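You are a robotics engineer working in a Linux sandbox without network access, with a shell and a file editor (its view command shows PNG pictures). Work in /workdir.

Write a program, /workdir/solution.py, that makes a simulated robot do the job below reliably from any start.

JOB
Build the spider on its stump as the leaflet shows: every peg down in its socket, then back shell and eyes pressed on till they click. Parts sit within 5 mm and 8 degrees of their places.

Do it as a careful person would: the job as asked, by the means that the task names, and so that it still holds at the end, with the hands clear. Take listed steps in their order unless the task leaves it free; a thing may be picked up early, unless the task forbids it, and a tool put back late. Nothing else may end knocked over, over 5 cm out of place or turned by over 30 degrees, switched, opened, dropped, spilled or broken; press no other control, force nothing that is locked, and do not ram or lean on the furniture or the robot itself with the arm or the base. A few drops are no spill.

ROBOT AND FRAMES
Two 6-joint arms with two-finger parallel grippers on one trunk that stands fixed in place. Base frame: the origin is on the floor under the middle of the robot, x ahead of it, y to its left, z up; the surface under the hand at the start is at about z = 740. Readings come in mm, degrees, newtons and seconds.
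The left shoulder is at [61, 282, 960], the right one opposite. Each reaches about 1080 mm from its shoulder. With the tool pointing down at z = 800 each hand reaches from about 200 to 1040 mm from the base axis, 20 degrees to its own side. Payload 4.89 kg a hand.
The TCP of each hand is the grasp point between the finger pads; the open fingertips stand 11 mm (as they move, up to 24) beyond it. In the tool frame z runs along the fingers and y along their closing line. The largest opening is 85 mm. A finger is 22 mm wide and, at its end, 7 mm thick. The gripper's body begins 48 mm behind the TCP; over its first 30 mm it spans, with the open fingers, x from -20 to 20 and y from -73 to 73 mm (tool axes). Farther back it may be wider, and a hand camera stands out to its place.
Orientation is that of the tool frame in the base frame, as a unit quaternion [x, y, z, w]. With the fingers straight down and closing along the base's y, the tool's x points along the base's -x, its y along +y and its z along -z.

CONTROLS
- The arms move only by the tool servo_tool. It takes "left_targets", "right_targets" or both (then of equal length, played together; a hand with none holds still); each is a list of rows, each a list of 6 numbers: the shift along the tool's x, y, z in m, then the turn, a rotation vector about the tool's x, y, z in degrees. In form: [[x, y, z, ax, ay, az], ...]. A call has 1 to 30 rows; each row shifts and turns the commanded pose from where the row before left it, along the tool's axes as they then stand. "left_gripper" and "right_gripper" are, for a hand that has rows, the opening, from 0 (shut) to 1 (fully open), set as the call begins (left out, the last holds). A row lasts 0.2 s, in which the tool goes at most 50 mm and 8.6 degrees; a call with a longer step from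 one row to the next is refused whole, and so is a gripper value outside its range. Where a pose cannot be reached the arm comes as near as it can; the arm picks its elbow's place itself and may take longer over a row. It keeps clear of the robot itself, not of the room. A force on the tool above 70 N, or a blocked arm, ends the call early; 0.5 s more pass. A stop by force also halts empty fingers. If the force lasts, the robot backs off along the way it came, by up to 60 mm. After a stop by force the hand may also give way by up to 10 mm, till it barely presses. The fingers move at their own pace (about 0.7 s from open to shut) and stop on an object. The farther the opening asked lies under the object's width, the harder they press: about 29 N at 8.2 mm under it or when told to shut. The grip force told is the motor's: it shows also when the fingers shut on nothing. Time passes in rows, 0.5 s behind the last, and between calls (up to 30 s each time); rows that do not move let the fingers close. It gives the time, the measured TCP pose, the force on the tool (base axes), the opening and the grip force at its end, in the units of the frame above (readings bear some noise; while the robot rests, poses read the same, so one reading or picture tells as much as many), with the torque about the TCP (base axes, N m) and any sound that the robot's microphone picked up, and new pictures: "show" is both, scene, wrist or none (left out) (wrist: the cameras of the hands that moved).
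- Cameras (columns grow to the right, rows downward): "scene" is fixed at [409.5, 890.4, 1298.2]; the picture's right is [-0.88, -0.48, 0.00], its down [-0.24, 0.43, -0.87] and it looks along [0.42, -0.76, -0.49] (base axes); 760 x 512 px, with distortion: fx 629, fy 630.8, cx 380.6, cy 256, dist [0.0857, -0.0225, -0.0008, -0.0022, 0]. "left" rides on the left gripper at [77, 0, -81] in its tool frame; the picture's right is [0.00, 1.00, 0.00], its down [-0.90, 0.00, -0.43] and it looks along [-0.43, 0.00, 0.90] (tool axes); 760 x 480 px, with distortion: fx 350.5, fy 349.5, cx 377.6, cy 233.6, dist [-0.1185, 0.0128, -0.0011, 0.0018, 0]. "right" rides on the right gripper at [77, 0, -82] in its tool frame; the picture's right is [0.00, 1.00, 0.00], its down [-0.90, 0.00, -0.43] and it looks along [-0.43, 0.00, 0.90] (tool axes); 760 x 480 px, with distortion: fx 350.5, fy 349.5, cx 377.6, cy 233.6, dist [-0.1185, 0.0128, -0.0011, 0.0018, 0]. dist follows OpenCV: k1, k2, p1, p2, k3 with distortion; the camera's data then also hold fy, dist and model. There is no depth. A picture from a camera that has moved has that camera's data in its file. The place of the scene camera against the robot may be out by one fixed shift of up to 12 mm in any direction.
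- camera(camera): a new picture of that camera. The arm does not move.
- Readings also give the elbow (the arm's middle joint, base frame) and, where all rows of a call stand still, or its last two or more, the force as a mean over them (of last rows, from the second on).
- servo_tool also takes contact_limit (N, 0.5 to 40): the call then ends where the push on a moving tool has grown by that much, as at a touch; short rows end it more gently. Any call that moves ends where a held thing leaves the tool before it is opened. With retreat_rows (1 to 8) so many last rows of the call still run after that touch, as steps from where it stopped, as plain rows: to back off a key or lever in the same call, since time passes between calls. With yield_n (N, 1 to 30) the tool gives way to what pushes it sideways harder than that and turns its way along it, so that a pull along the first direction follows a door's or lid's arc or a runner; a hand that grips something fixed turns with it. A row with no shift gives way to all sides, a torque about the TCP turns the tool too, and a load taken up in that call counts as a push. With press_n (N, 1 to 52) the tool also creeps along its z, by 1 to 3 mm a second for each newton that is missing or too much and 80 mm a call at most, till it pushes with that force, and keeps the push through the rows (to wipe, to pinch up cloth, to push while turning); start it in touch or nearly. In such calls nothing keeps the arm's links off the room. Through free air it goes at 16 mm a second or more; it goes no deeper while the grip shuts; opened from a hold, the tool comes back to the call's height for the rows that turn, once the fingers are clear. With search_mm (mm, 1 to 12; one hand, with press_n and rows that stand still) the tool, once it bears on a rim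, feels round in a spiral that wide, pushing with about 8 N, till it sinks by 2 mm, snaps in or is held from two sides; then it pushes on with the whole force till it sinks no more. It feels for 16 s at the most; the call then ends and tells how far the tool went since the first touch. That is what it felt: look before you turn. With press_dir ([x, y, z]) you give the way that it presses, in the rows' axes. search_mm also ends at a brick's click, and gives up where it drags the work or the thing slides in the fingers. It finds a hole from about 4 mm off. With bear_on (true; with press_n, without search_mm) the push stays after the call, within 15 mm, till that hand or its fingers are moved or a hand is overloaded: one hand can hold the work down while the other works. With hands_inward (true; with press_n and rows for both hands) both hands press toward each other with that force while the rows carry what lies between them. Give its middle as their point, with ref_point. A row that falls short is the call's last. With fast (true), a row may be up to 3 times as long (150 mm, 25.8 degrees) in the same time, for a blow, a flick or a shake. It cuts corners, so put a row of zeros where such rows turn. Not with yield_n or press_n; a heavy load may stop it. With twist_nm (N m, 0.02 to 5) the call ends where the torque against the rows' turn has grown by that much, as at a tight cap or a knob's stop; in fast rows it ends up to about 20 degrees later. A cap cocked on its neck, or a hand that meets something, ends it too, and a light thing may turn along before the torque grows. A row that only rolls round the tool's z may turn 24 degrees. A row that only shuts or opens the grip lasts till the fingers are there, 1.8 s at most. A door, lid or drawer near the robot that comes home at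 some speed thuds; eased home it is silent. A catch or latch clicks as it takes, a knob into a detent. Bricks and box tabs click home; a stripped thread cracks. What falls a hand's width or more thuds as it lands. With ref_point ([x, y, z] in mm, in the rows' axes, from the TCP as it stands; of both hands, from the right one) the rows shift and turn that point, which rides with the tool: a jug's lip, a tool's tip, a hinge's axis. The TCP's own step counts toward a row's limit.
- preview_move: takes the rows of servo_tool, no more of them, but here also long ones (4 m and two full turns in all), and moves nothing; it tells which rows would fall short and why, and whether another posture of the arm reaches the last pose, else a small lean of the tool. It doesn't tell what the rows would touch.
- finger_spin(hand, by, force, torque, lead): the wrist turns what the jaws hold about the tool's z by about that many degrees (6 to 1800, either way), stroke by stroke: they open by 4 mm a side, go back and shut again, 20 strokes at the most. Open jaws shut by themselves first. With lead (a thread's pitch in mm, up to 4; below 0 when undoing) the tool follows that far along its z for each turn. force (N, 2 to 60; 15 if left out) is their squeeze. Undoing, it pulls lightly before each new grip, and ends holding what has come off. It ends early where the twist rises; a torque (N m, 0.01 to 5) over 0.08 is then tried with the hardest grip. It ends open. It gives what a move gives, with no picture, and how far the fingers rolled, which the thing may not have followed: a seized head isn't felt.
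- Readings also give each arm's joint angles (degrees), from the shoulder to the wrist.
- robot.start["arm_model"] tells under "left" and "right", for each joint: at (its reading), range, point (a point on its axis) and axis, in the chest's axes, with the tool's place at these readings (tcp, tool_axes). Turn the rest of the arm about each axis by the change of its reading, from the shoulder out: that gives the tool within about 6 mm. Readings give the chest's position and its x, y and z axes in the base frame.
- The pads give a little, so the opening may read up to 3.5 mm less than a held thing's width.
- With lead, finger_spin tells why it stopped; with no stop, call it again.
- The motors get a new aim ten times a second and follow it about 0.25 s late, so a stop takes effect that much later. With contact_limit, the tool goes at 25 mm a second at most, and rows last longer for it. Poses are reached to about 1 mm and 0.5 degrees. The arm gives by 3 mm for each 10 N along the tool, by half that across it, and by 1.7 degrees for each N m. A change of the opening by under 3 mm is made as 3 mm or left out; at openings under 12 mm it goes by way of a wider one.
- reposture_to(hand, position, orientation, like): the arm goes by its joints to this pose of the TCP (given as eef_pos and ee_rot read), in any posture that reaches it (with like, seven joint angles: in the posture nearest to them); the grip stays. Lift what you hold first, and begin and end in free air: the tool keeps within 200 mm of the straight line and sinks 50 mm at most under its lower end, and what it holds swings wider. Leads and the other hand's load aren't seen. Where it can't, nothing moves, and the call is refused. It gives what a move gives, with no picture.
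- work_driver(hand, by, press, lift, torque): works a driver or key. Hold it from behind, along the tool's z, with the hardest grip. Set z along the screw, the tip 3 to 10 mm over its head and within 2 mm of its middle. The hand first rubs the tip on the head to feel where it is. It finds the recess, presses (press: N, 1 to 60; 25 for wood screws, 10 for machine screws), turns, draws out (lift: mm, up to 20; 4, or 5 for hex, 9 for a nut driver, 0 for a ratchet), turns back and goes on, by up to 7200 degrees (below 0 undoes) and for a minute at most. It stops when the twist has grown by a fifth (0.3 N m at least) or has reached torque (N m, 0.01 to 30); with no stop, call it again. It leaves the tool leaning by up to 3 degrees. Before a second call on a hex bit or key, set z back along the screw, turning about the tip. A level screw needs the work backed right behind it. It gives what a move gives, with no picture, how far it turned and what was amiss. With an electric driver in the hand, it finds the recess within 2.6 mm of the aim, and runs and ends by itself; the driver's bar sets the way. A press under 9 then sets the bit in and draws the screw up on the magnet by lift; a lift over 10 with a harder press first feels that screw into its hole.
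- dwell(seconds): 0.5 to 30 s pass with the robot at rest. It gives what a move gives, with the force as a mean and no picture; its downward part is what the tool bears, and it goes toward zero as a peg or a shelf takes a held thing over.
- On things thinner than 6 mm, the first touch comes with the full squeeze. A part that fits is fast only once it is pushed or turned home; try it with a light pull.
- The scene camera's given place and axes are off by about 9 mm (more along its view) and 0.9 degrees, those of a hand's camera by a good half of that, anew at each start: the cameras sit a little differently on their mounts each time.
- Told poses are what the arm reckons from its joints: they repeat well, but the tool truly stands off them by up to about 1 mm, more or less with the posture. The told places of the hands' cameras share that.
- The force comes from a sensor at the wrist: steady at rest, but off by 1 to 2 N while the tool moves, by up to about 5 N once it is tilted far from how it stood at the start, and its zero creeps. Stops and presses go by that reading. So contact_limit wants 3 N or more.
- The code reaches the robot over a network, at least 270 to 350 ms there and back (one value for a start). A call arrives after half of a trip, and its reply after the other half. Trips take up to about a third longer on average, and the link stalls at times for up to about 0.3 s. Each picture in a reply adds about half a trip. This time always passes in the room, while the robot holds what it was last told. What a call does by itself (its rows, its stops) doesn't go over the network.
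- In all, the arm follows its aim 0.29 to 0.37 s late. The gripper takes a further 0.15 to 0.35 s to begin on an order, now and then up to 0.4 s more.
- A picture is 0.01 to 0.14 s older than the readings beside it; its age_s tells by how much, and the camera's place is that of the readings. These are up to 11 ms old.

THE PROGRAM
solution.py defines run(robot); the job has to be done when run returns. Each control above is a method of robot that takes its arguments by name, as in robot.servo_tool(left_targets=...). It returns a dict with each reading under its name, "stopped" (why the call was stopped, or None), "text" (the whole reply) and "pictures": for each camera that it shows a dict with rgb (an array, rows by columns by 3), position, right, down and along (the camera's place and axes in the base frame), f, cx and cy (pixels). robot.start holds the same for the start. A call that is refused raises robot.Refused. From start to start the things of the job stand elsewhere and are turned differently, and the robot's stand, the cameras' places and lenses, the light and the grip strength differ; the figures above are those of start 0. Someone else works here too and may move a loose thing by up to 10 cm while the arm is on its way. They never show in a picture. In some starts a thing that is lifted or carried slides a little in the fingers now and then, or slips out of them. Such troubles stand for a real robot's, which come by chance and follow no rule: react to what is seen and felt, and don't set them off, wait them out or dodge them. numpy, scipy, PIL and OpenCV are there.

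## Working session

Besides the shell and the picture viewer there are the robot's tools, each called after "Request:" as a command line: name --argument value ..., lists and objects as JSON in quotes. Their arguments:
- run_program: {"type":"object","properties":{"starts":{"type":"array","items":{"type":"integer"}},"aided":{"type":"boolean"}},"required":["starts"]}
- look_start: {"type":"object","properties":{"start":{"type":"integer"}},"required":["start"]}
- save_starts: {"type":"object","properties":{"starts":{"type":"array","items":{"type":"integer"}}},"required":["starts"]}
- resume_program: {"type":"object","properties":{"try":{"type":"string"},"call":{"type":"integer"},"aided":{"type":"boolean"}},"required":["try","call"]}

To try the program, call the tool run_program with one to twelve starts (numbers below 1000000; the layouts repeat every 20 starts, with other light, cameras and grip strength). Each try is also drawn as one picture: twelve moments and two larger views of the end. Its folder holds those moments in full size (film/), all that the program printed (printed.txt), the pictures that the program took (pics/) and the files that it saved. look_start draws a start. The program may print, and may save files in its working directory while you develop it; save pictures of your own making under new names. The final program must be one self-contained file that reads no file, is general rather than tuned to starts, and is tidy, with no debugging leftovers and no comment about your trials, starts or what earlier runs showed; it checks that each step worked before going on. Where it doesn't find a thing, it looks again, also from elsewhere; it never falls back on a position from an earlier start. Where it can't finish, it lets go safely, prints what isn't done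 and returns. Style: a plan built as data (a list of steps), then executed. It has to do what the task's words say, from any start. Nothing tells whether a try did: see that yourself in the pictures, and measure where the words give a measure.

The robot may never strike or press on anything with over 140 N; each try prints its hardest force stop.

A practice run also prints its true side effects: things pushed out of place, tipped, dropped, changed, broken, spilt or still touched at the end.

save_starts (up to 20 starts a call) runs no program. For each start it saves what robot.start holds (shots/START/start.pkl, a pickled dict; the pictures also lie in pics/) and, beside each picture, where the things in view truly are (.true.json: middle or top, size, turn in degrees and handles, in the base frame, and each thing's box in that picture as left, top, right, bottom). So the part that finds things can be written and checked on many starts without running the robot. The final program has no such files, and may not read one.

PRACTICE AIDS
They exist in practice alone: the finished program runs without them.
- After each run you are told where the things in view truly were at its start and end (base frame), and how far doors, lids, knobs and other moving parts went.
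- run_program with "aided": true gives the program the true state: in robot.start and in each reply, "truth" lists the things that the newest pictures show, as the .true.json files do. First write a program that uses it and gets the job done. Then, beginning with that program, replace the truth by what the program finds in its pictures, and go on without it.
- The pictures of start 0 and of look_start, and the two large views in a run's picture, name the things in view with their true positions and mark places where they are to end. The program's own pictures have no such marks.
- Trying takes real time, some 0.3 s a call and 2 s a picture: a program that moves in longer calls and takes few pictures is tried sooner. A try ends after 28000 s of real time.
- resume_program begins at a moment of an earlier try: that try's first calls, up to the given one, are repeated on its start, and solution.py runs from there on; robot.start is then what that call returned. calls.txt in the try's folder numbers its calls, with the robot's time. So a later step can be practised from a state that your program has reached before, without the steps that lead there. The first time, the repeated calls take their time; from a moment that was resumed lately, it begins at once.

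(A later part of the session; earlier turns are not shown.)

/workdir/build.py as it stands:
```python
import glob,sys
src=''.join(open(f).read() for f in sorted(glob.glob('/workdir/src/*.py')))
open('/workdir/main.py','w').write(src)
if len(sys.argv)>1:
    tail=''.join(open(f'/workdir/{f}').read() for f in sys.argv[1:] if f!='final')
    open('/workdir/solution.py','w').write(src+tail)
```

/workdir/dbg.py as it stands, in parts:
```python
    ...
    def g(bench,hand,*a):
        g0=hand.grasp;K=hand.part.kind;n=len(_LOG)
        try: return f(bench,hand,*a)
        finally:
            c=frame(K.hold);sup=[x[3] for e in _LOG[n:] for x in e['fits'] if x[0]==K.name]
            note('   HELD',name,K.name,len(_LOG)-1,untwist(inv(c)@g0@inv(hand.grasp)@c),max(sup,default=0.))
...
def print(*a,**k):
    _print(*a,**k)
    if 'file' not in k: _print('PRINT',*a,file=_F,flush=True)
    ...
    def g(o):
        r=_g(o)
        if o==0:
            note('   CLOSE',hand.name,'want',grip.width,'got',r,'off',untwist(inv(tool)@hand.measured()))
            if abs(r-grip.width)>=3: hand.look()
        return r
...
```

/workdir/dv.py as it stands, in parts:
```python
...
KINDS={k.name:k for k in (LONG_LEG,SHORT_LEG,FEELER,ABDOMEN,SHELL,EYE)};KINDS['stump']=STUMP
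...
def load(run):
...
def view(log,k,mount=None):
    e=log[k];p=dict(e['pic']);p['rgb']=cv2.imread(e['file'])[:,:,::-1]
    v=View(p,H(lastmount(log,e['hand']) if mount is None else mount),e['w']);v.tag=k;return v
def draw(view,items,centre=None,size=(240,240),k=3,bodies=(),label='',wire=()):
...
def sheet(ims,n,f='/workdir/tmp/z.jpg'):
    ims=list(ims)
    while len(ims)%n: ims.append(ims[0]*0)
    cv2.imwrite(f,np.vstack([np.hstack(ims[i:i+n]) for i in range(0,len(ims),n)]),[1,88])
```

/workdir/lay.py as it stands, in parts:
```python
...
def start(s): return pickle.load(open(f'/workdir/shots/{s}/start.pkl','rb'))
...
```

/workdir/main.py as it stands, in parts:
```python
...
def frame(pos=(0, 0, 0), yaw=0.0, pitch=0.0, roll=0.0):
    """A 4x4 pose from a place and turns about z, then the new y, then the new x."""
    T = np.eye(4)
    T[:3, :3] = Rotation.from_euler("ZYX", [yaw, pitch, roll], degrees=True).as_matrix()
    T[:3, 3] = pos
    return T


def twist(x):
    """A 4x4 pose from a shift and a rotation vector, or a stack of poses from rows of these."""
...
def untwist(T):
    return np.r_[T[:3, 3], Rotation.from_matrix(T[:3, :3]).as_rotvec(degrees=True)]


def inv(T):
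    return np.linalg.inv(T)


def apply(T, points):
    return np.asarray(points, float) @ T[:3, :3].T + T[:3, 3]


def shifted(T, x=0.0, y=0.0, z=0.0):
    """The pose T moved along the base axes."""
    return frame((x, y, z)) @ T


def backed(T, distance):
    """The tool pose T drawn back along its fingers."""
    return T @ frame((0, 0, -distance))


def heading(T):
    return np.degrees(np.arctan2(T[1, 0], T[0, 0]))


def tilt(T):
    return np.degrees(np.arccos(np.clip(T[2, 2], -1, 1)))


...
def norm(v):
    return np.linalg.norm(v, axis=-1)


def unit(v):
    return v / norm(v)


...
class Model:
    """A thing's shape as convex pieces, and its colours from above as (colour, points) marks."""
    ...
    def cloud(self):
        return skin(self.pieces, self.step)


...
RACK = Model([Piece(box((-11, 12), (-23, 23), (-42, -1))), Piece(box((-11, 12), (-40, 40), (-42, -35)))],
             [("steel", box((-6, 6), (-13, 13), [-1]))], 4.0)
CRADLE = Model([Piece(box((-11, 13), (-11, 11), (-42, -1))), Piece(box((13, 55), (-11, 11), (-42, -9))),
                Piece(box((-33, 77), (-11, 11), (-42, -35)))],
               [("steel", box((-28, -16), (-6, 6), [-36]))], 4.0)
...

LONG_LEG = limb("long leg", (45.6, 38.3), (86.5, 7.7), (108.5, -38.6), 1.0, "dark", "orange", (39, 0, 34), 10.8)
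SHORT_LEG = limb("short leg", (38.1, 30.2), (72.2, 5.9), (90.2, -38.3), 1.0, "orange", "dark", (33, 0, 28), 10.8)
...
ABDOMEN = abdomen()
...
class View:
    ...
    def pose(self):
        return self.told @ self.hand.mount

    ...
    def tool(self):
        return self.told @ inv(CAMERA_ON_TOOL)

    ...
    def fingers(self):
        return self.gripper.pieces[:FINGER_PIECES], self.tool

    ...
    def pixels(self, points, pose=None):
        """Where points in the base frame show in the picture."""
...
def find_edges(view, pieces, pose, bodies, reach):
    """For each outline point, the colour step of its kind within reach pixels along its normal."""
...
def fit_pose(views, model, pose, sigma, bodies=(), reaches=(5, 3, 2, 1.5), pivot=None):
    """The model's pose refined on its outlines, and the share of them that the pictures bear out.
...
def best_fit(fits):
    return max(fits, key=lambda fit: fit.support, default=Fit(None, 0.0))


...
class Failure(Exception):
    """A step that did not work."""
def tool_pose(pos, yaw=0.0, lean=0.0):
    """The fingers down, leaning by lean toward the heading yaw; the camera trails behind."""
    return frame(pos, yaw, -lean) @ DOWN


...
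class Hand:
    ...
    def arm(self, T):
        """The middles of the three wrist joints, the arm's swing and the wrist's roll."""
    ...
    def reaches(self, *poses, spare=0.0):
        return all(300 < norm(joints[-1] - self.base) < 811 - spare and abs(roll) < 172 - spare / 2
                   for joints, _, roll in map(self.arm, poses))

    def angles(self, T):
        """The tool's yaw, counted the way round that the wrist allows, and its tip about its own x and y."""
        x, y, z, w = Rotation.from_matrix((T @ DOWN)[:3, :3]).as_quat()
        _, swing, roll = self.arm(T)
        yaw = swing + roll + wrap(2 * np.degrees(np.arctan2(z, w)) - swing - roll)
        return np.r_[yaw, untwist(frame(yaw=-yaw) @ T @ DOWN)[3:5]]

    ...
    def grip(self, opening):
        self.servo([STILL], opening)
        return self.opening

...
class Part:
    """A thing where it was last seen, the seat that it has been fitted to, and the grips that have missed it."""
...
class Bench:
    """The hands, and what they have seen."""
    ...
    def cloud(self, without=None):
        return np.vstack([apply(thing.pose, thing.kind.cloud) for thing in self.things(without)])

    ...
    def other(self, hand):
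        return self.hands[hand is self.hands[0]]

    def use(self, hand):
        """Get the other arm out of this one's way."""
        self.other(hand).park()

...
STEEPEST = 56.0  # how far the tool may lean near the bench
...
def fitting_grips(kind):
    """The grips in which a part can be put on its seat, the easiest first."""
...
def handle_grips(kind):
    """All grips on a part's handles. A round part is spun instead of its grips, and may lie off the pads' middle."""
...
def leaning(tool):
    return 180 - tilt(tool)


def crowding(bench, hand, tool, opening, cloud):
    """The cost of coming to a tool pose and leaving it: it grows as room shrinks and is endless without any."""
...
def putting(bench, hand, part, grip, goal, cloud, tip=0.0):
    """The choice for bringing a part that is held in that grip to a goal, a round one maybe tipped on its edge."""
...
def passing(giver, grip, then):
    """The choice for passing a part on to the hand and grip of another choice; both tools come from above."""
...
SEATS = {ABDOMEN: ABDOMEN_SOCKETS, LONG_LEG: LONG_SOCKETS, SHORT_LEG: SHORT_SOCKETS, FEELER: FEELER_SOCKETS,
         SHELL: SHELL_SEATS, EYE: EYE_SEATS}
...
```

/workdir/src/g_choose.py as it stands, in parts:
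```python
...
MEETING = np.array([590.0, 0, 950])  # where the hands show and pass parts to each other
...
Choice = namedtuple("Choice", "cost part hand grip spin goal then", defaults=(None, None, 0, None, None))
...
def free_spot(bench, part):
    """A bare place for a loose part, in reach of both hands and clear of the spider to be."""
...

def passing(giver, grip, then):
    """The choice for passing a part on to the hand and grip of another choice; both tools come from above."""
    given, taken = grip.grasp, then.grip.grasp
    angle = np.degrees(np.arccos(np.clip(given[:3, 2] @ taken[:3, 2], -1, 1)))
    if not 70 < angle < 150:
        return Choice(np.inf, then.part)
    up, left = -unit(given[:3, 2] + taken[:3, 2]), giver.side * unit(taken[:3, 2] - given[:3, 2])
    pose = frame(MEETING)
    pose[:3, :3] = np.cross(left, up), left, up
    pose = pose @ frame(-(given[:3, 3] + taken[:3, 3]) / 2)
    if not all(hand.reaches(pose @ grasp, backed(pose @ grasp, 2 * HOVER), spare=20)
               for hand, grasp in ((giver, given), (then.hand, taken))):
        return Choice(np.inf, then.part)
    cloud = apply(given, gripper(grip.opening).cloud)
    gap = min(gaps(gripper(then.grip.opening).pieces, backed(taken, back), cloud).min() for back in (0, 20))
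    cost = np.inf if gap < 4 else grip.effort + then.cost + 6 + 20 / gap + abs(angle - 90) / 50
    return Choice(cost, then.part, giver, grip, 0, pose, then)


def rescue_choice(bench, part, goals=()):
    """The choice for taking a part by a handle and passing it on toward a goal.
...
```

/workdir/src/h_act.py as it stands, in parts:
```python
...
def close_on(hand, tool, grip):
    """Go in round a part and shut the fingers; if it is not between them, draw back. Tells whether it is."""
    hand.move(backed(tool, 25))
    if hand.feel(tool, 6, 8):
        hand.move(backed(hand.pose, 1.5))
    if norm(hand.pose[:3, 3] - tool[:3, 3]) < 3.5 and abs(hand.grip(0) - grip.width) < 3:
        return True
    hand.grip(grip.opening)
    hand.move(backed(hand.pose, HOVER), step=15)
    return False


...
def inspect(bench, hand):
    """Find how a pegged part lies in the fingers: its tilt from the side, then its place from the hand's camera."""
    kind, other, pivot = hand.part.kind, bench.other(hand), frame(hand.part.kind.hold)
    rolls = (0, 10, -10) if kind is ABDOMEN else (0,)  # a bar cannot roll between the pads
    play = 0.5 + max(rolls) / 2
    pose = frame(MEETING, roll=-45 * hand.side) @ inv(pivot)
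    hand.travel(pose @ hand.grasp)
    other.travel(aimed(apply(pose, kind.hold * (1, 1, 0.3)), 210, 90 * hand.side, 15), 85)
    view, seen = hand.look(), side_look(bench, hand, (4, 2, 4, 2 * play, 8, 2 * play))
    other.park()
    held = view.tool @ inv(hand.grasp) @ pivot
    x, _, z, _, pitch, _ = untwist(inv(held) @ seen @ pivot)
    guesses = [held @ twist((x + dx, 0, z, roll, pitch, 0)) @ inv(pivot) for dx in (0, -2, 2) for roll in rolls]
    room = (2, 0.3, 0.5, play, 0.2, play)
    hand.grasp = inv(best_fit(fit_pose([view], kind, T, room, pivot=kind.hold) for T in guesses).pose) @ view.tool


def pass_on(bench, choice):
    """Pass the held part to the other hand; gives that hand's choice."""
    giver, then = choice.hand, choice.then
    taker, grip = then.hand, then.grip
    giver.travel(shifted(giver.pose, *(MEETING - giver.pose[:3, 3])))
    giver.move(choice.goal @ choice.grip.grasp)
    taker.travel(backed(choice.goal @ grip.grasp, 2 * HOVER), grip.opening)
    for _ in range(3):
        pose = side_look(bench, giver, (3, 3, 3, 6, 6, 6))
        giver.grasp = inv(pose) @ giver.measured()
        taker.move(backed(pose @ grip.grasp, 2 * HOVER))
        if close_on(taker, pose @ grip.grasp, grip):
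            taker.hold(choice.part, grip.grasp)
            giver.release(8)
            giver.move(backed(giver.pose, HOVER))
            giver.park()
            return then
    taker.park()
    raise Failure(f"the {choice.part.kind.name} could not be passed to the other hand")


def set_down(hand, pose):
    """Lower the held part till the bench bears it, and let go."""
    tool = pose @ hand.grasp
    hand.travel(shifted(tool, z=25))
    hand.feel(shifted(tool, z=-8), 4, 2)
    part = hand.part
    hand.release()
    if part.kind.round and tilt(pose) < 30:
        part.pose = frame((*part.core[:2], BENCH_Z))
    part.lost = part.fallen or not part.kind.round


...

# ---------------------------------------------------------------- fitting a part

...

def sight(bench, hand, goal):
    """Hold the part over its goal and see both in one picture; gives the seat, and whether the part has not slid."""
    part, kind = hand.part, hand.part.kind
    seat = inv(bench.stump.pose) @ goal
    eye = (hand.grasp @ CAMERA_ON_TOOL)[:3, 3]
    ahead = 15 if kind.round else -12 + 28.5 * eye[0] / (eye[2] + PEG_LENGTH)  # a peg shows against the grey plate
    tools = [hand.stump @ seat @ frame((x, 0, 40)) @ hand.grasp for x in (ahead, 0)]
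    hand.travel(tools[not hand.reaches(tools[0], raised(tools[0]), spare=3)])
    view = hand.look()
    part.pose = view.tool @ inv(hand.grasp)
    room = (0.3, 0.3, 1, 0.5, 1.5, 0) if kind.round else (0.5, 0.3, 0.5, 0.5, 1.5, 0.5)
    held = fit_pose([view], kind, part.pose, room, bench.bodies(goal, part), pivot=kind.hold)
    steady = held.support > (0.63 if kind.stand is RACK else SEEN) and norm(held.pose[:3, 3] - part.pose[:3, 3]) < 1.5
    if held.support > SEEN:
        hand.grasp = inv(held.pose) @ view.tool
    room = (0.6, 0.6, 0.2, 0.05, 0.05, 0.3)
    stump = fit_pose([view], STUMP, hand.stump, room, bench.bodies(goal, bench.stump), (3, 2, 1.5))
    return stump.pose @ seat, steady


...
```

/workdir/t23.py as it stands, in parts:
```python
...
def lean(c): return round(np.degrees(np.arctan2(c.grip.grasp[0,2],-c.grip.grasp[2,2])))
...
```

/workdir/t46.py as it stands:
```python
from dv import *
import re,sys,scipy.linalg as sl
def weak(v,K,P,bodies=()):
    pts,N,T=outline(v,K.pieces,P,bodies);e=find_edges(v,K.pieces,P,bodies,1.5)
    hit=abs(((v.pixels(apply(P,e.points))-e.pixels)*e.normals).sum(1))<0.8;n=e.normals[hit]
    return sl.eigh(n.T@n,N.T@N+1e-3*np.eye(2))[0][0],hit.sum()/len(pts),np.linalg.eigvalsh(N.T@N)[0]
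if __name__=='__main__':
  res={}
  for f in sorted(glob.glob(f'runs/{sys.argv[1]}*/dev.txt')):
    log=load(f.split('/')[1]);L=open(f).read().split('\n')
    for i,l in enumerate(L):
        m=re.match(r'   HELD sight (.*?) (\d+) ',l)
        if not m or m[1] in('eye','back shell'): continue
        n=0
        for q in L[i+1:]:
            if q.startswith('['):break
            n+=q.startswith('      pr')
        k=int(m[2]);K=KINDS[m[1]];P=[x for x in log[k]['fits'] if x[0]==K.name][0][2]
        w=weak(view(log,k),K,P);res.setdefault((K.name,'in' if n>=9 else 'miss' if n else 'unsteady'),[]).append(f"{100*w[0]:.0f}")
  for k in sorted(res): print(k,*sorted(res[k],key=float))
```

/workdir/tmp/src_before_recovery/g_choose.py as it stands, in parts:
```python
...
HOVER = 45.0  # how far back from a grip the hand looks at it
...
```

View /workdir/tmp/z.jpg

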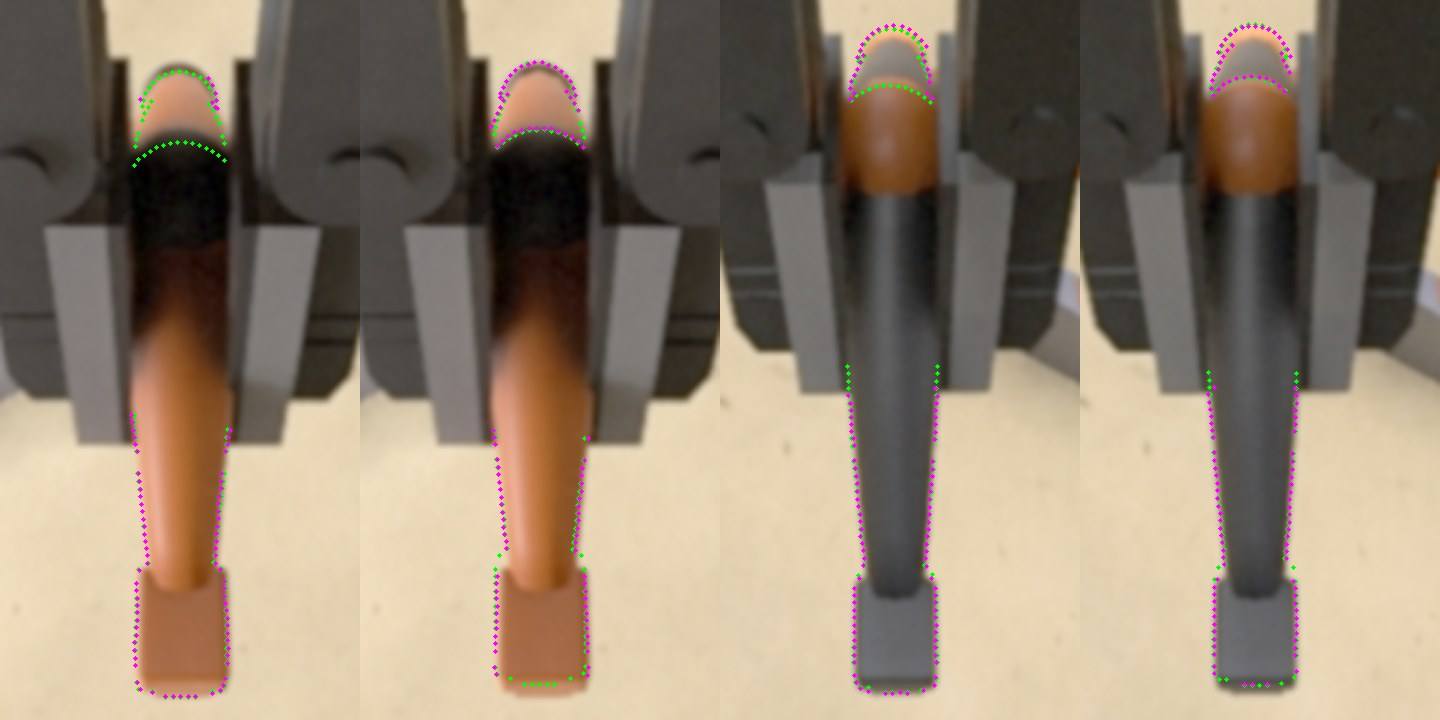

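```bash
cd /workdir && cat > t49.py <<'E'
from t46 import *
def hipend(v,K,P):
    e=find_edges(v,K.pieces,P,(),5);m=((v.pixels(apply(P,e.points))-e.pixels)*e.normals).sum(1)
    s=(e.points[:,0]<0)&(abs(e.normals[:,1])>.8);return np.median(m[s]) if s.any() else 9
for f in sorted(glob.glob(f'runs/{sys.argv[1]}*/dev.txt')):
    log=load(f.split('/')[1]);out=[]
    for k,e in enumerate(log):
        fs=[x for x in e['fits'] if x[4].startswith('inspect')]
        if not fs: continue
        K=KINDS[fs[0][0]];v=view(log,k);G=fs[0][1];old=max(fs,key=lambda x:x[3]);c=frame(K.hold)
        rolls=(0,10,-10) if K is ABDOMEN else (0,);play=.5+max(rolls)/2
        new=best_fit(fit_pose([v],K,G@c@twist((dx,0,dz,r,0,0))@inv(c),(2,.3,2,play,.2,play),pivot=K.hold) for dx in(0,-2,2) for dz in(0,-2.5,2.5) for r in rolls)
        t=lambda P,s:f"{untwist(inv(G)@P)[0]:.1f},{untwist(inv(G)@P)[2]:.1f} {100*s:.0f} h{hipend(v,K,P):.1f}"
        out.append(f"{K.name[:2]}{e['hand'][0].upper()}{k}[{t(old[2],old[3])} > {t(*new)}]")
    print(f.split('/')[1][4:],*out)
E
python3 t49.py '01[67]'
```

```text
start0 loR102[-0.8,0.1 76 h-0.4 > -0.7,-0.1 76 h-0.5] feR138[-0.5,0.0 71 h-0.0 > -0.7,0.5 68 h0.0] feL150[2.1,0.4 83 h-0.1 > 1.8,1.1 84 h0.0]
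start1 feL64[-1.2,0.4 81 h-0.4 > -1.8,1.3 78 h0.2]
start2 loL145[0.8,0.0 84 h-0.0 > 0.8,-0.0 84 h-0.1] shL163[0.9,-0.4 87 h0.0 > 1.0,-0.9 91 h-0.1] feL181[0.7,-0.0 84 h0.2 > 0.6,0.3 89 h0.1]
start3 abR38[-0.6,0.1 63 h0.2 > -0.6,0.2 63 h0.2] feL171[0.2,-0.1 83 h1.4 > 1.0,-1.5 91 h0.3] feL174[1.0,-0.1 83 h0.4 > 1.5,-1.5 93 h-0.1]
start4
start5 loL59[3.1,1.0 80 h-0.7 > 2.7,2.0 88 h0.0] feL87[3.4,0.3 67 h-0.8 > 2.7,1.5 88 h0.1]
start10 abR43[0.4,0.4 61 h1.4 > 0.4,0.5 62 h1.5] loL69[0.6,-0.0 88 h-2.7 > 0.6,-0.1 87 h-2.6] loL74[1.1,0.1 85 h-3.3 > 0.8,0.4 86 h-2.8] loL78[0.7,-0.0 81 h-3.0 > -0.7,1.2 83 h-0.4] loL83[-0.5,0.2 76 h-0.6 > -0.8,0.5 77 h-0.1] loL88[-0.7,0.2 80 h-0.3 > -0.8,0.5 82 h-0.3] shL116[0.4,-0.1 85 h-2.5 > -0.1,0.4 85 h-1.7] feL133[-0.2,0.3 73 h-0.4 > -0.9,1.5 83 h0.1]
start11 loL96[-1.0,-0.1 82 h-0.4 > -1.1,0.1 82 h-0.0] loL99[-1.1,-0.1 83 h-0.2 > -1.1,0.1 82 h-0.1] shL117[-1.2,-0.5 82 h-0.0 > -1.0,-1.1 88 h-0.1] feR142[2.2,0.1 85 h-0.2 > 2.2,0.3 85 h-0.1]
start6 loR64[2.7,0.1 82 h-0.1 > 3.1,-0.5 83 h0.0] loR69[2.5,0.1 83 h0.1 > 1.5,1.8 82 h-0.1] loR77[2.9,0.0 85 h0.0 > 1.8,1.6 85 h-0.0] loR84[3.0,0.1 81 h0.1 > 1.7,1.8 83 h-0.0] loL98[0.3,0.1 79 h-0.1 > -0.0,1.0 83 h0.0] shR116[2.7,0.1 80 h-4.2 > 0.7,2.3 89 h-0.2] shR119[2.5,0.3 79 h-4.1 > 0.7,2.3 90 h-0.4] shR124[2.5,0.3 82 h-3.4 > 1.0,2.0 89 h-0.3] shR128[3.1,0.2 74 h-4.3 > 0.9,2.4 86 h-0.3] shR135[2.9,0.3 75 h-4.1 > 1.0,2.3 89 h-0.1] feR157[2.3,-0.1 72 h-2.1 > 0.8,1.7 68 h-0.0] feR162[1.5,-0.1 71 h-1.9 > 1.3,0.2 70 h-1.6]
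start7 abR33[0.1,1.8 70 h2.5 > -0.0,1.9 70 h2.9] loR52[2.1,-0.1 78 h-0.0 > 3.3,-1.8 84 h-0.0] loR57[2.1,-0.2 75 h-0.0 > 3.3,-1.9 82 h-0.0] loR64[2.3,-0.1 70 h0.0 > 3.0,-1.1 73 h0.0] loR68[1.9,0.2 73 h0.0 > 1.3,0.9 76 h-0.0] loR105[1.5,-0.0 72 h0.0 > 2.9,-2.2 82 h0.0] loR110[2.0,-0.1 73 h-0.0 > 2.9,-1.6 82 h0.1] shL128[0.6,-0.0 87 h0.0 > 0.3,0.4 89 h0.1] feL146[0.5,0.2 84 h-0.1 > -0.1,1.3 92 h0.1]
start8 shR110[-0.0,0.6 80 h-0.4 > -0.4,1.0 81 h-0.0] feR127[-0.1,0.1 69 h-0.5 > -1.2,2.2 74 h0.0] feR130[-0.3,0.1 70 h-0.2 > 1.3,-0.6 74 h-3.5]
start9 abL49[-0.0,1.6 67 h0.9 > -0.3,1.6 67 h1.7] shR110[-0.7,0.2 75 h-0.2 > -0.7,0.5 76 h0.0] feR138[0.3,-0.0 71 h-0.0 > -0.0,1.3 78 h-0.0]
```

```bash
cd /workdir && cat > t49.py <<'E'
from t46 import *
def hipend(v,K,P):
    e=find_edges(v,K.pieces,P,(),5);m=((v.pixels(apply(P,e.points))-e.pixels)*e.normals).sum(1)
    s=(e.points[:,0]<0)&(abs(e.normals[:,1])>.8);return np.median(m[s]) if s.any() else 9
for f in sorted(glob.glob(f'runs/{sys.argv[1]}*/dev.txt')):
    log=load(f.split('/')[1]);out=[]
    for k,e in enumerate(log):
        fs=[x for x in e['fits'] if x[4].startswith('inspect')]
        if not fs: continue
        K=KINDS[fs[0][0]];v=view(log,k);G=fs[0][1];c=frame(K.hold)
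        rolls=(0,10,-10) if K is ABDOMEN else (0,);play=.5+max(rolls)/2
        R=best_fit(fit_pose([v],Model(K.pieces[:2]),G@c@twist((0,0,0,r,0,0))@inv(c),(3,.5,0,play,0,play),[(K.pieces[2:],G)],(12,6,3,1.5),K.hold) for r in rolls).pose
        ray=unit(v.pose[:3,3]-R[:3,3])
        new=best_fit(fit_pose([v],K,shifted(R,*ray*d),(.2,.2,.2,.5,1,.5),reaches=(3,2,1.5),pivot=(0,0,0)) for d in(0,-1,1,-2,2,-3,3))
        t=lambda P,s:f"{untwist(inv(G)@P)[0]:.1f},{untwist(inv(G)@P)[2]:.1f},{untwist(inv(G)@P)[4]:.1f} {100*s:.0f} h{hipend(v,K,P):.1f}"
        out.append(f"{K.name[:2]}{e['hand'][0].upper()}{k}[{untwist(inv(G)@R)[0]:.1f} > {t(*new)}]")
    print(f.split('/')[1][4:],*out)
E
python3 t49.py '01[67]'
```

```text
start0 loR102[-1.0 > -1.3,1.9,0.8 78 h0.5] feR138[-0.5 > 0.4,-1.8,0.1 73 h-0.1] feL150[2.2 > 1.9,1.0,0.1 87 h0.1]
start1 feL64[-1.3 > -2.1,1.8,0.1 79 h0.6]
start2 loL145[0.8 > 0.8,0.0,0.3 84 h-0.1] shL163[0.8 > 0.8,-0.1,0.8 94 h0.3] feL181[0.8 > 0.8,-0.0,0.0 83 h0.0]
start3 abR38[-0.4 > -0.5,0.0,-0.2 61 h-0.1] feL171[0.8 > 1.2,-1.9,0.3 87 h-0.1] feL174[1.2 > 1.4,-1.0,0.5 96 h0.2]
start4
start5 loL59[3.0 > 2.7,2.0,0.2 88 h-0.0] feL87[3.2 > 2.5,1.8,0.2 87 h0.2]
start10 abR43[1.1 > 0.4,0.6,0.3 58 h1.5] loL69[-0.6 > -0.9,1.9,0.5 85 h0.3] loL74[-0.2 > -0.6,2.0,0.4 86 h0.2] loL78[-0.5 > -1.0,1.9,0.4 84 h0.1] loL83[-0.7 > -0.4,-0.9,-0.9 78 h-0.5] loL88[-0.7 > -0.7,-0.0,-0.4 81 h-0.3] shL116[-0.6 > -1.1,1.9,0.8 89 h0.5] feL133[-0.3 > -1.1,1.8,-0.1 82 h0.4]
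start11 loL96[-1.1 > -1.1,0.0,0.2 80 h-0.1] loL99[-1.2 > -1.1,-0.0,0.3 82 h-0.1] shL117[-1.3 > -1.0,-0.9,0.6 92 h-0.0] feR142[2.2 > 2.2,0.0,0.1 83 h0.0]
start6 loR64[2.8 > 1.6,1.7,-0.6 84 h0.1] loR69[2.6 > 2.0,0.8,-1.1 85 h-0.1] loR77[2.9 > 2.9,0.0,0.0 85 h0.0] loR84[3.1 > 1.8,1.5,-0.5 85 h0.1] loL98[0.3 > 1.4,-2.8,0.2 84 h-0.3] shR116[1.1 > 0.4,2.9,0.5 85 h0.8] shR119[1.0 > 0.3,2.9,0.6 87 h0.6] shR124[1.3 > 0.9,2.1,0.4 90 h-0.0] shR128[1.3 > 0.6,2.9,0.6 83 h0.6] shR135[1.4 > 0.6,2.9,0.5 88 h0.4] feR157[1.3 > 1.4,0.1,-0.9 74 h-0.5] feR162[0.7 > 0.7,0.1,-0.9 68 h-0.4]
start7 abR33[3.1 > 0.6,1.6,-0.5 71 h2.0] loR52[2.0 > 3.2,-1.6,0.3 83 h-0.1] loR57[1.9 > 3.7,-2.4,0.3 83 h-0.2] loR64[2.2 > 2.8,-0.8,0.2 72 h-0.1] loR68[2.0 > 1.9,0.0,-0.9 76 h-0.1] loR105[1.5 > 3.2,-2.4,0.3 82 h-0.2] loR110[1.9 > 3.1,-1.6,0.3 83 h-0.1] shL128[0.6 > 0.6,0.0,0.0 86 h0.0] feL146[0.5 > 0.1,0.9,-0.0 91 h-0.0]
start8 shR110[0.1 > 0.2,0.1,-1.1 86 h-0.6] feR127[-0.1 > 0.7,-1.8,0.4 73 h-0.4] feR130[-0.5 > -1.7,2.7,-0.3 73 h0.2]
start9 abL49[2.4 > -0.2,1.5,-0.7 76 h1.9] shR110[-0.7 > -0.7,1.0,0.4 80 h-0.0] feR138[0.3 > -0.3,1.9,-0.0 77 h0.2]
```

```bash
cd /workdir && cat > t48.py <<'E'
from t46 import *
ims=[]
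for run,k in (("017_start7",33),("017_start9",49),("017_start10",43),("016_start3",38)):
    log=load(run);K=ABDOMEN;v=view(log,k);P=max([f for f in log[k]['fits'] if f[0]==K.name],key=lambda f:f[3])[2]
    ims.append(draw(v,[(K,P)],apply(P,(12,0,5)),(150,150),3,label=str(k)))
sheet(ims,4)
E
python3 t48.py
```

```text
(no output)
```

View /workdir/tmp/z.jpg

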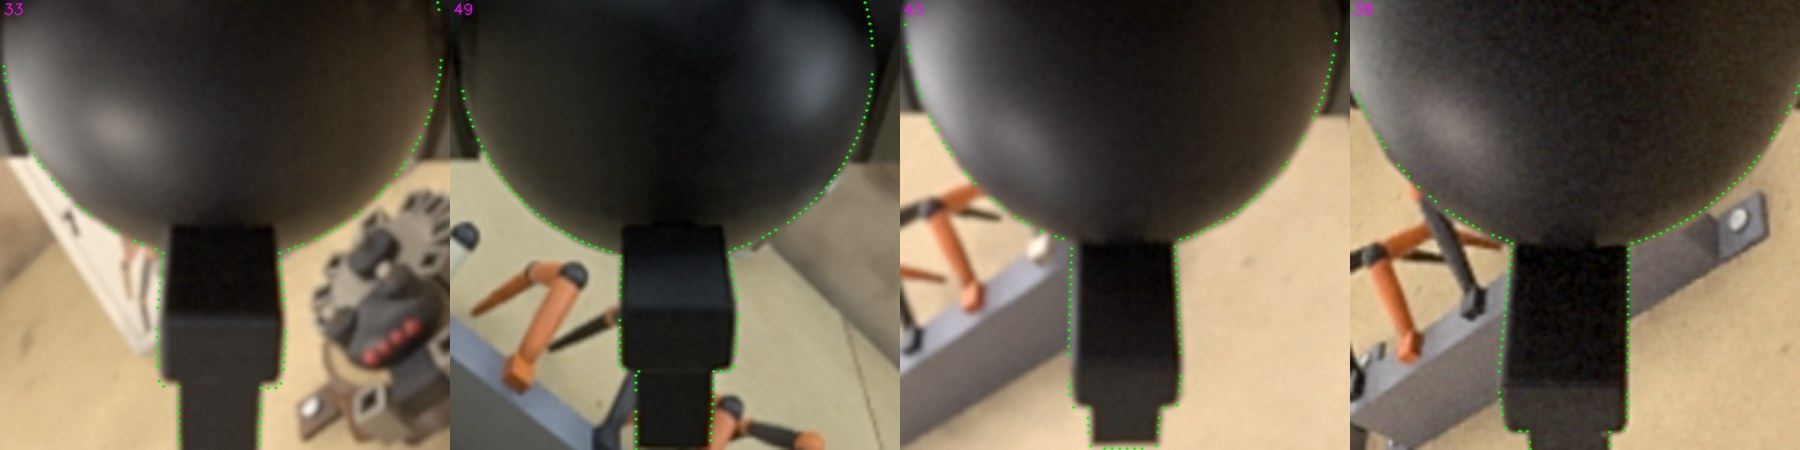

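```bash
cd /workdir && python3 - <<'E'
p='src/h_act.py';s=open(p).read()
a=s.index("    guesses = [held @ twist((x + dx");b=s.index("def pass_on")
s=s[:a]+'''    guesses = [held @ twist((x, 0, z, roll, pitch, 0)) @ inv(pivot) for roll in rolls]
    peg = best_fit(fit_pose([view], Model(kind.pieces[:2]), T, (3, 0.5, 0, play, 0, play), [(kind.pieces[2:], T)],
                            (12, 6, 3, 1.5), kind.hold) for T in guesses).pose
    guesses = [shifted(peg, *depth * unit(view.pose[:3, 3] - peg[:3, 3])) for depth in (0, -1, 1, -2, 2, -3, 3)]
    whole = best_fit(fit_pose([view], kind, T, (0.2, 0.2, 0.2, 0.5, 1, 0.5), (), (3, 2, 1.5), (0, 0, 0))
                     for T in guesses)
    hand.grasp = inv(whole.pose) @ view.tool


'''+s[b:]
s=s.replace('''    """Find how a pegged part lies in the fingers: its tilt from the side, then its place from the hand's camera."""''','''    """Find how a pegged part lies in the fingers.

    The other hand's camera gives its tilt; this hand's gives the line of sight to its peg, then how far that is."""''')
a=s.index("AIMS = ");b=s.index("def sight")
s=s[:a]+'''AIMS = [(0, 0), (0, 0), (0, 0), (1, 0), (-1, 0), (0, 0.7), (0, -0.7), (0, 0), (2, 0), (-2, 0),
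        (1, 0.7), (-1, -0.7), (-1, 0.7), (1, -0.7), (3, 0), (-3, 0)]


'''+s[b:]
s=s.replace("""    if norm(hand.pose[:3, 3] - tool[:3, 3]) < 3.5 and abs(hand.grip(0) - grip.width) < 3:""","""    if norm(hand.pose[:3, 3] - tool[:3, 3]) < 3.5 and abs(hand.grip(0) - grip.width) < max(3, grip.width / 7):""")
open(p,'w').write(s)
E
python3 build.py dbg.py; cat > st.py <<'E'
from t23 import *
KK=dict(KINDS,rack=RACK,cradle=CRADLE)
def bench_of(st):
    b=Bench(Rb(start(0)));b.bare=st['bare'].astype(float);b.clutter=st['clutter'].astype(float)
    for h,x in zip(b.hands,st['base']): h.base=x
    for nm,P,seat,me in st['things']:
        p=Part(KK[nm],P);p.seat=seat
        (b.parts if nm not in('stump','rack','cradle') else b.fixtures).append(p)
        if nm=='stump': b.stump=p
        if me: part=p
    return b,part
E
cat > t50.py <<'E'
from st import *
for run,kind,goalxy in(('017_start9','long leg',2),('017_start8','abdomen',0)):
  log=load(run)
  for k,e in [(k,e) for k,e in enumerate(log) if 'state' in e and any(t[3] and t[0]==kind for t in e['state']['things'])][-3:]:
    b,p=bench_of(e['state']);K=p.kind;cloud=b.cloud(p);goal=b.stump.pose@SEATS[K][goalxy]
    print(run,k,p.core,'yaw',round(heading(p.pose)),'y up',p.pose[2,1].round(2))
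    for h in b.hands:
        thens=sorted((putting(b,b.other(h),p,g,goal,cloud) for g in fitting_grips(K)),key=lambda c:c.cost)
        G=[(g,crowding(b,h,p.pose@g.grasp,g.opening,cloud)) for g in handle_grips(K) if leaning(p.pose@g.grasp)<STEEPEST];G=[x for x in G if x[1]<99]
        W=sorted((c+passing(h,g,t).cost,g.width,lean(t)) for g,c in G for t in thens if t.cost<99)
        print('  ',h.name,'thens',[(lean(t),round(t.cost,1)) for t in thens if t.cost<99],'takes',len(G),'best',np.round(W[:2],1).tolist())
E
python3 t50.py
```

```text
017_start9 77 [568.37 -10.59 746.32] yaw -49 y up 1.0
   left thens [] takes 8 best []
   right thens [(-8, np.float64(1.4)), (0, np.float64(1.9)), (8, np.float64(2.6)), (-16, np.float64(2.7)), (16, np.float64(3.5)), (-24, np.float64(3.6))] takes 7 best [[inf, 8.0, -24.0], [inf, 8.0, -16.0]]
017_start9 87 [602.51 -19.7  745.97] yaw 57 y up 1.0
   left thens [] takes 8 best []
   right thens [(-8, np.float64(1.4)), (0, np.float64(1.9)), (8, np.float64(2.6)), (-16, np.float64(2.7)), (16, np.float64(3.5)), (-24, np.float64(3.6))] takes 7 best [[inf, 8.0, -24.0], [inf, 8.0, -24.0]]
017_start9 96 [655.29 -49.51 745.6 ] yaw 56 y up 1.0
   left thens [] takes 10 best []
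   right thens [(-8, np.float64(1.4)), (0, np.float64(1.9)), (8, np.float64(2.6)), (-16, np.float64(2.7)), (16, np.float64(3.5)), (-24, np.float64(3.6))] takes 9 best [[inf, 8.0, -24.0], [inf, 8.0, -24.0]]
017_start8 44 [595.56  -4.75 759.7 ] yaw 14 y up 0.7
   left thens [(16, np.float64(2.9)), (24, np.float64(4.0)), (32, np.float64(5.3))] takes 30 best [[inf, 45.5, 16.0], [inf, 45.5, 16.0]]
   right thens [(8, np.float64(2.5)), (16, np.float64(2.9)), (24, np.float64(4.0)), (32, np.float64(5.3))] takes 26 best [[inf, 45.5, 8.0], [inf, 45.5, 8.0]]
017_start8 62 [595.4   -0.06 759.52] yaw 16 y up 0.7
   left thens [(16, np.float64(2.9)), (24, np.float64(4.0)), (32, np.float64(5.3))] takes 30 best [[inf, 45.5, 16.0], [inf, 45.5, 16.0]]
   right thens [(8, np.float64(2.5)), (16, np.float64(2.9)), (24, np.float64(4.0)), (32, np.float64(5.3))] takes 23 best [[inf, 45.5, 8.0], [inf, 45.5, 8.0]]
017_start8 72 [593.3   -1.35 760.07] yaw 16 y up 0.69
   left thens [(16, np.float64(2.9)), (24, np.float64(4.0)), (32, np.float64(5.3))] takes 30 best [[inf, 45.5, 16.0], [inf, 45.5, 16.0]]
   right thens [(8, np.float64(2.5)), (16, np.float64(2.9)), (24, np.float64(4.0)), (32, np.float64(5.3))] takes 23 best [[inf, 45.5, 8.0], [inf, 45.5, 8.0]]
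```

```bash
cd /workdir && python3 - <<'E'
p='src/g_choose.py';s=open(p).read()
a=s.index("    pose = frame(MEETING)\n");b=s.index("    cloud = apply(given, gripper")
s=s[:a]+'''    pose = np.eye(4)
    pose[:3, :3] = np.cross(left, up), left, up
    poses = [frame(MEETING, yaw) @ pose @ frame(-(given[:3, 3] + taken[:3, 3]) / 2) for yaw in (0, 25, -25, 45, -45)]
    pose = next((T for T in poses if all(hand.reaches(T @ grasp, backed(T @ grasp, 2 * HOVER), spare=20)
                                         for hand, grasp in ((giver, given), (then.hand, taken)))), None)
    if pose is None:
        return Choice(np.inf, then.part)
'''+s[b:]
s=s.replace('''def passing(''','''def laying(bench, hand):
    """The pose for the held part on a free spot: a limb as flat, any other as upright as the hand can leave it."""
    part, cloud = hand.part, bench.cloud(hand.part)
    spot, down = free_spot(bench, part)[:3, 3], tool_pose((0, 0, 0), hand.arm(hand.home)[1])
    poses, costs = [], []
    for pitch, roll in itertools.product(range(-48, 49, 8), range(-32, 33, 8)):
        pose = down @ frame(pitch=pitch, roll=roll) @ inv(hand.grasp)
        points = apply(pose, part.kind.cloud)
        poses.append(shifted(pose, *(spot - np.r_[points[:, :2].mean(0), points[:, 2].min()])))
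        askew = np.ptp(points[:, 2]) if part.kind.stand is RACK else tilt(pose)
        costs.append(askew / 4 + crowding(bench, hand, poses[-1] @ hand.grasp, hand.width + 7, cloud))
    if min(costs) == np.inf:
        raise Failure(f"the {part.kind.name} cannot be laid down")
    return poses[np.argmin(costs)]


def passing(''')
open(p,'w').write(s)
p='src/h_act.py';s=open(p).read()
a=s.index("        part = hand.part\n        if part:");b=s.index("# ---------------------------------------------------------------- fitting a part")
s=s[:a]+'''        if hand.part:
            bench.use(hand)
            set_down(hand, laying(bench, hand))


'''+s[b:]
open(p,'w').write(s)
E
python3 build.py dbg.py; cat >> t50.py <<'E'
    c=rescue_choice(b,p,[goal]);print('   choice',c.cost,c.hand.name,c.goal is not None and c.goal[:3,3],c.then and (c.then.hand.angles(c.goal@c.then.grip.grasp),c.then.hand.arm(c.goal@c.then.grip.grasp)[0],c.hand.arm(c.goal@c.grip.grasp)[0]))
    c.hand.part,c.hand.grasp,c.hand.width=p,c.grip.grasp,c.grip.width;t=time.time();P=laying(b,c.hand);print('   lay',tilt(P),leaning(P@c.grip.grasp),time.time()-t)
E
python3 t50.py | grep -v thens
```

```text
017_start9 77 [568.37 -10.59 746.32] yaw -49 y up 1.0
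   choice 11.670337104649748 right [599.54 -11.79 929.01] (array([155.,  45.,   0.]), array([[ 653.77,  184.69, 1130.  ],
       [ 558.48,  200.69, 1155.77],
       [ 580.68,  332.84, 1155.77]]), array([[ 526.23, -184.69, 1112.24],
       [ 442.32, -202.34, 1060.78],
       [ 469.9 , -333.47, 1060.78]]))
   lay 89.99999999999999 8.537736562175269e-07 0.33335065841674805
017_start9 87 [602.51 -19.7  745.97] yaw 57 y up 1.0
   choice 10.99618382597852 right [599.54 -11.79 929.01] (array([155.,  45.,   0.]), array([[ 653.77,  184.69, 1130.  ],
       [ 558.48,  200.69, 1155.77],
       [ 580.68,  332.84, 1155.77]]), array([[ 526.23, -184.69, 1112.24],
       [ 442.32, -202.34, 1060.78],
       [ 469.9 , -333.47, 1060.78]]))
   lay 89.99999999999999 8.537736562175269e-07 0.32227540016174316
017_start9 96 [655.29 -49.51 745.6 ] yaw 56 y up 1.0
   choice 11.203391447130546 right [599.54 -11.79 929.01] (array([155.,  45.,   0.]), array([[ 653.77,  184.69, 1130.  ],
       [ 558.48,  200.69, 1155.77],
       [ 580.68,  332.84, 1155.77]]), array([[ 526.23, -184.69, 1112.24],
       [ 442.32, -202.34, 1060.78],
       [ 469.9 , -333.47, 1060.78]]))
   lay 89.99999999999999 8.537736562175269e-07 0.33539724349975586
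017_start8 44 [595.56  -4.75 759.7 ] yaw 14 y up 0.7
   choice 20.33481526125724 left False None
   lay 15.228149890653336 32.88152678083867 0.4434201717376709
017_start8 62 [595.4   -0.06 759.52] yaw 16 y up 0.7
   choice 20.346722317694137 left False None
   lay 15.228149890653336 32.88152678083867 0.4423365592956543
017_start8 72 [593.3   -1.35 760.07] yaw 16 y up 0.69
   choice 20.329090823679348 left False None
   lay 15.228149890653336 32.88152678083867 0.43558216094970703
```

```bash
cd /workdir && python3 build.py dbg.py && cp -r src tmp/src_018 && grep -h -B3 "slipped" runs/017_start10/dev.txt runs/017_start7/dev.txt runs/016*/dev.txt | grep -v "^--" | awk '/DROP/{d=1} {a[NR%4]=$0} /slipped/{ if(!d){print substr(a[(NR-1)%4],1,220); print $0}; d=0}'
```

```text
   fit take<take eye [25] d [0.27, -0.51, 0.01, 0.0, 0.0, 0.0] s 0.75 at [716.3, 19.7, 740.1]
PRINT Trying again: the eye has slipped out of the fingers.
   fit take<take eye [152] d [-0.0, -0.11, 0.04, 0.0, 0.0, -0.0] s 0.75 at [555.4, 57.3, 747.4]
PRINT Trying again: the eye has slipped out of the fingers.
   fit take<take long leg [93] d [0.22, -0.09, -0.06, -0.05, -0.19, -0.28] s 0.84 at [591.9, -40.6, 745.7]
PRINT Trying again: the long leg has slipped out of the fingers.
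   HELD sight feeler 139 [0.0, -0.0, 0.0, 0.0, -0.0, -0.0] 0.0
PRINT Trying again: the feeler has slipped out of the fingers.
   fit take<take long leg [49] d [1.61, -0.07, -0.29, -0.02, 0.34, -0.24] s 0.72 at [763.9, -47.4, 745.5]
PRINT Trying again: the long leg has slipped out of the fingers.
```

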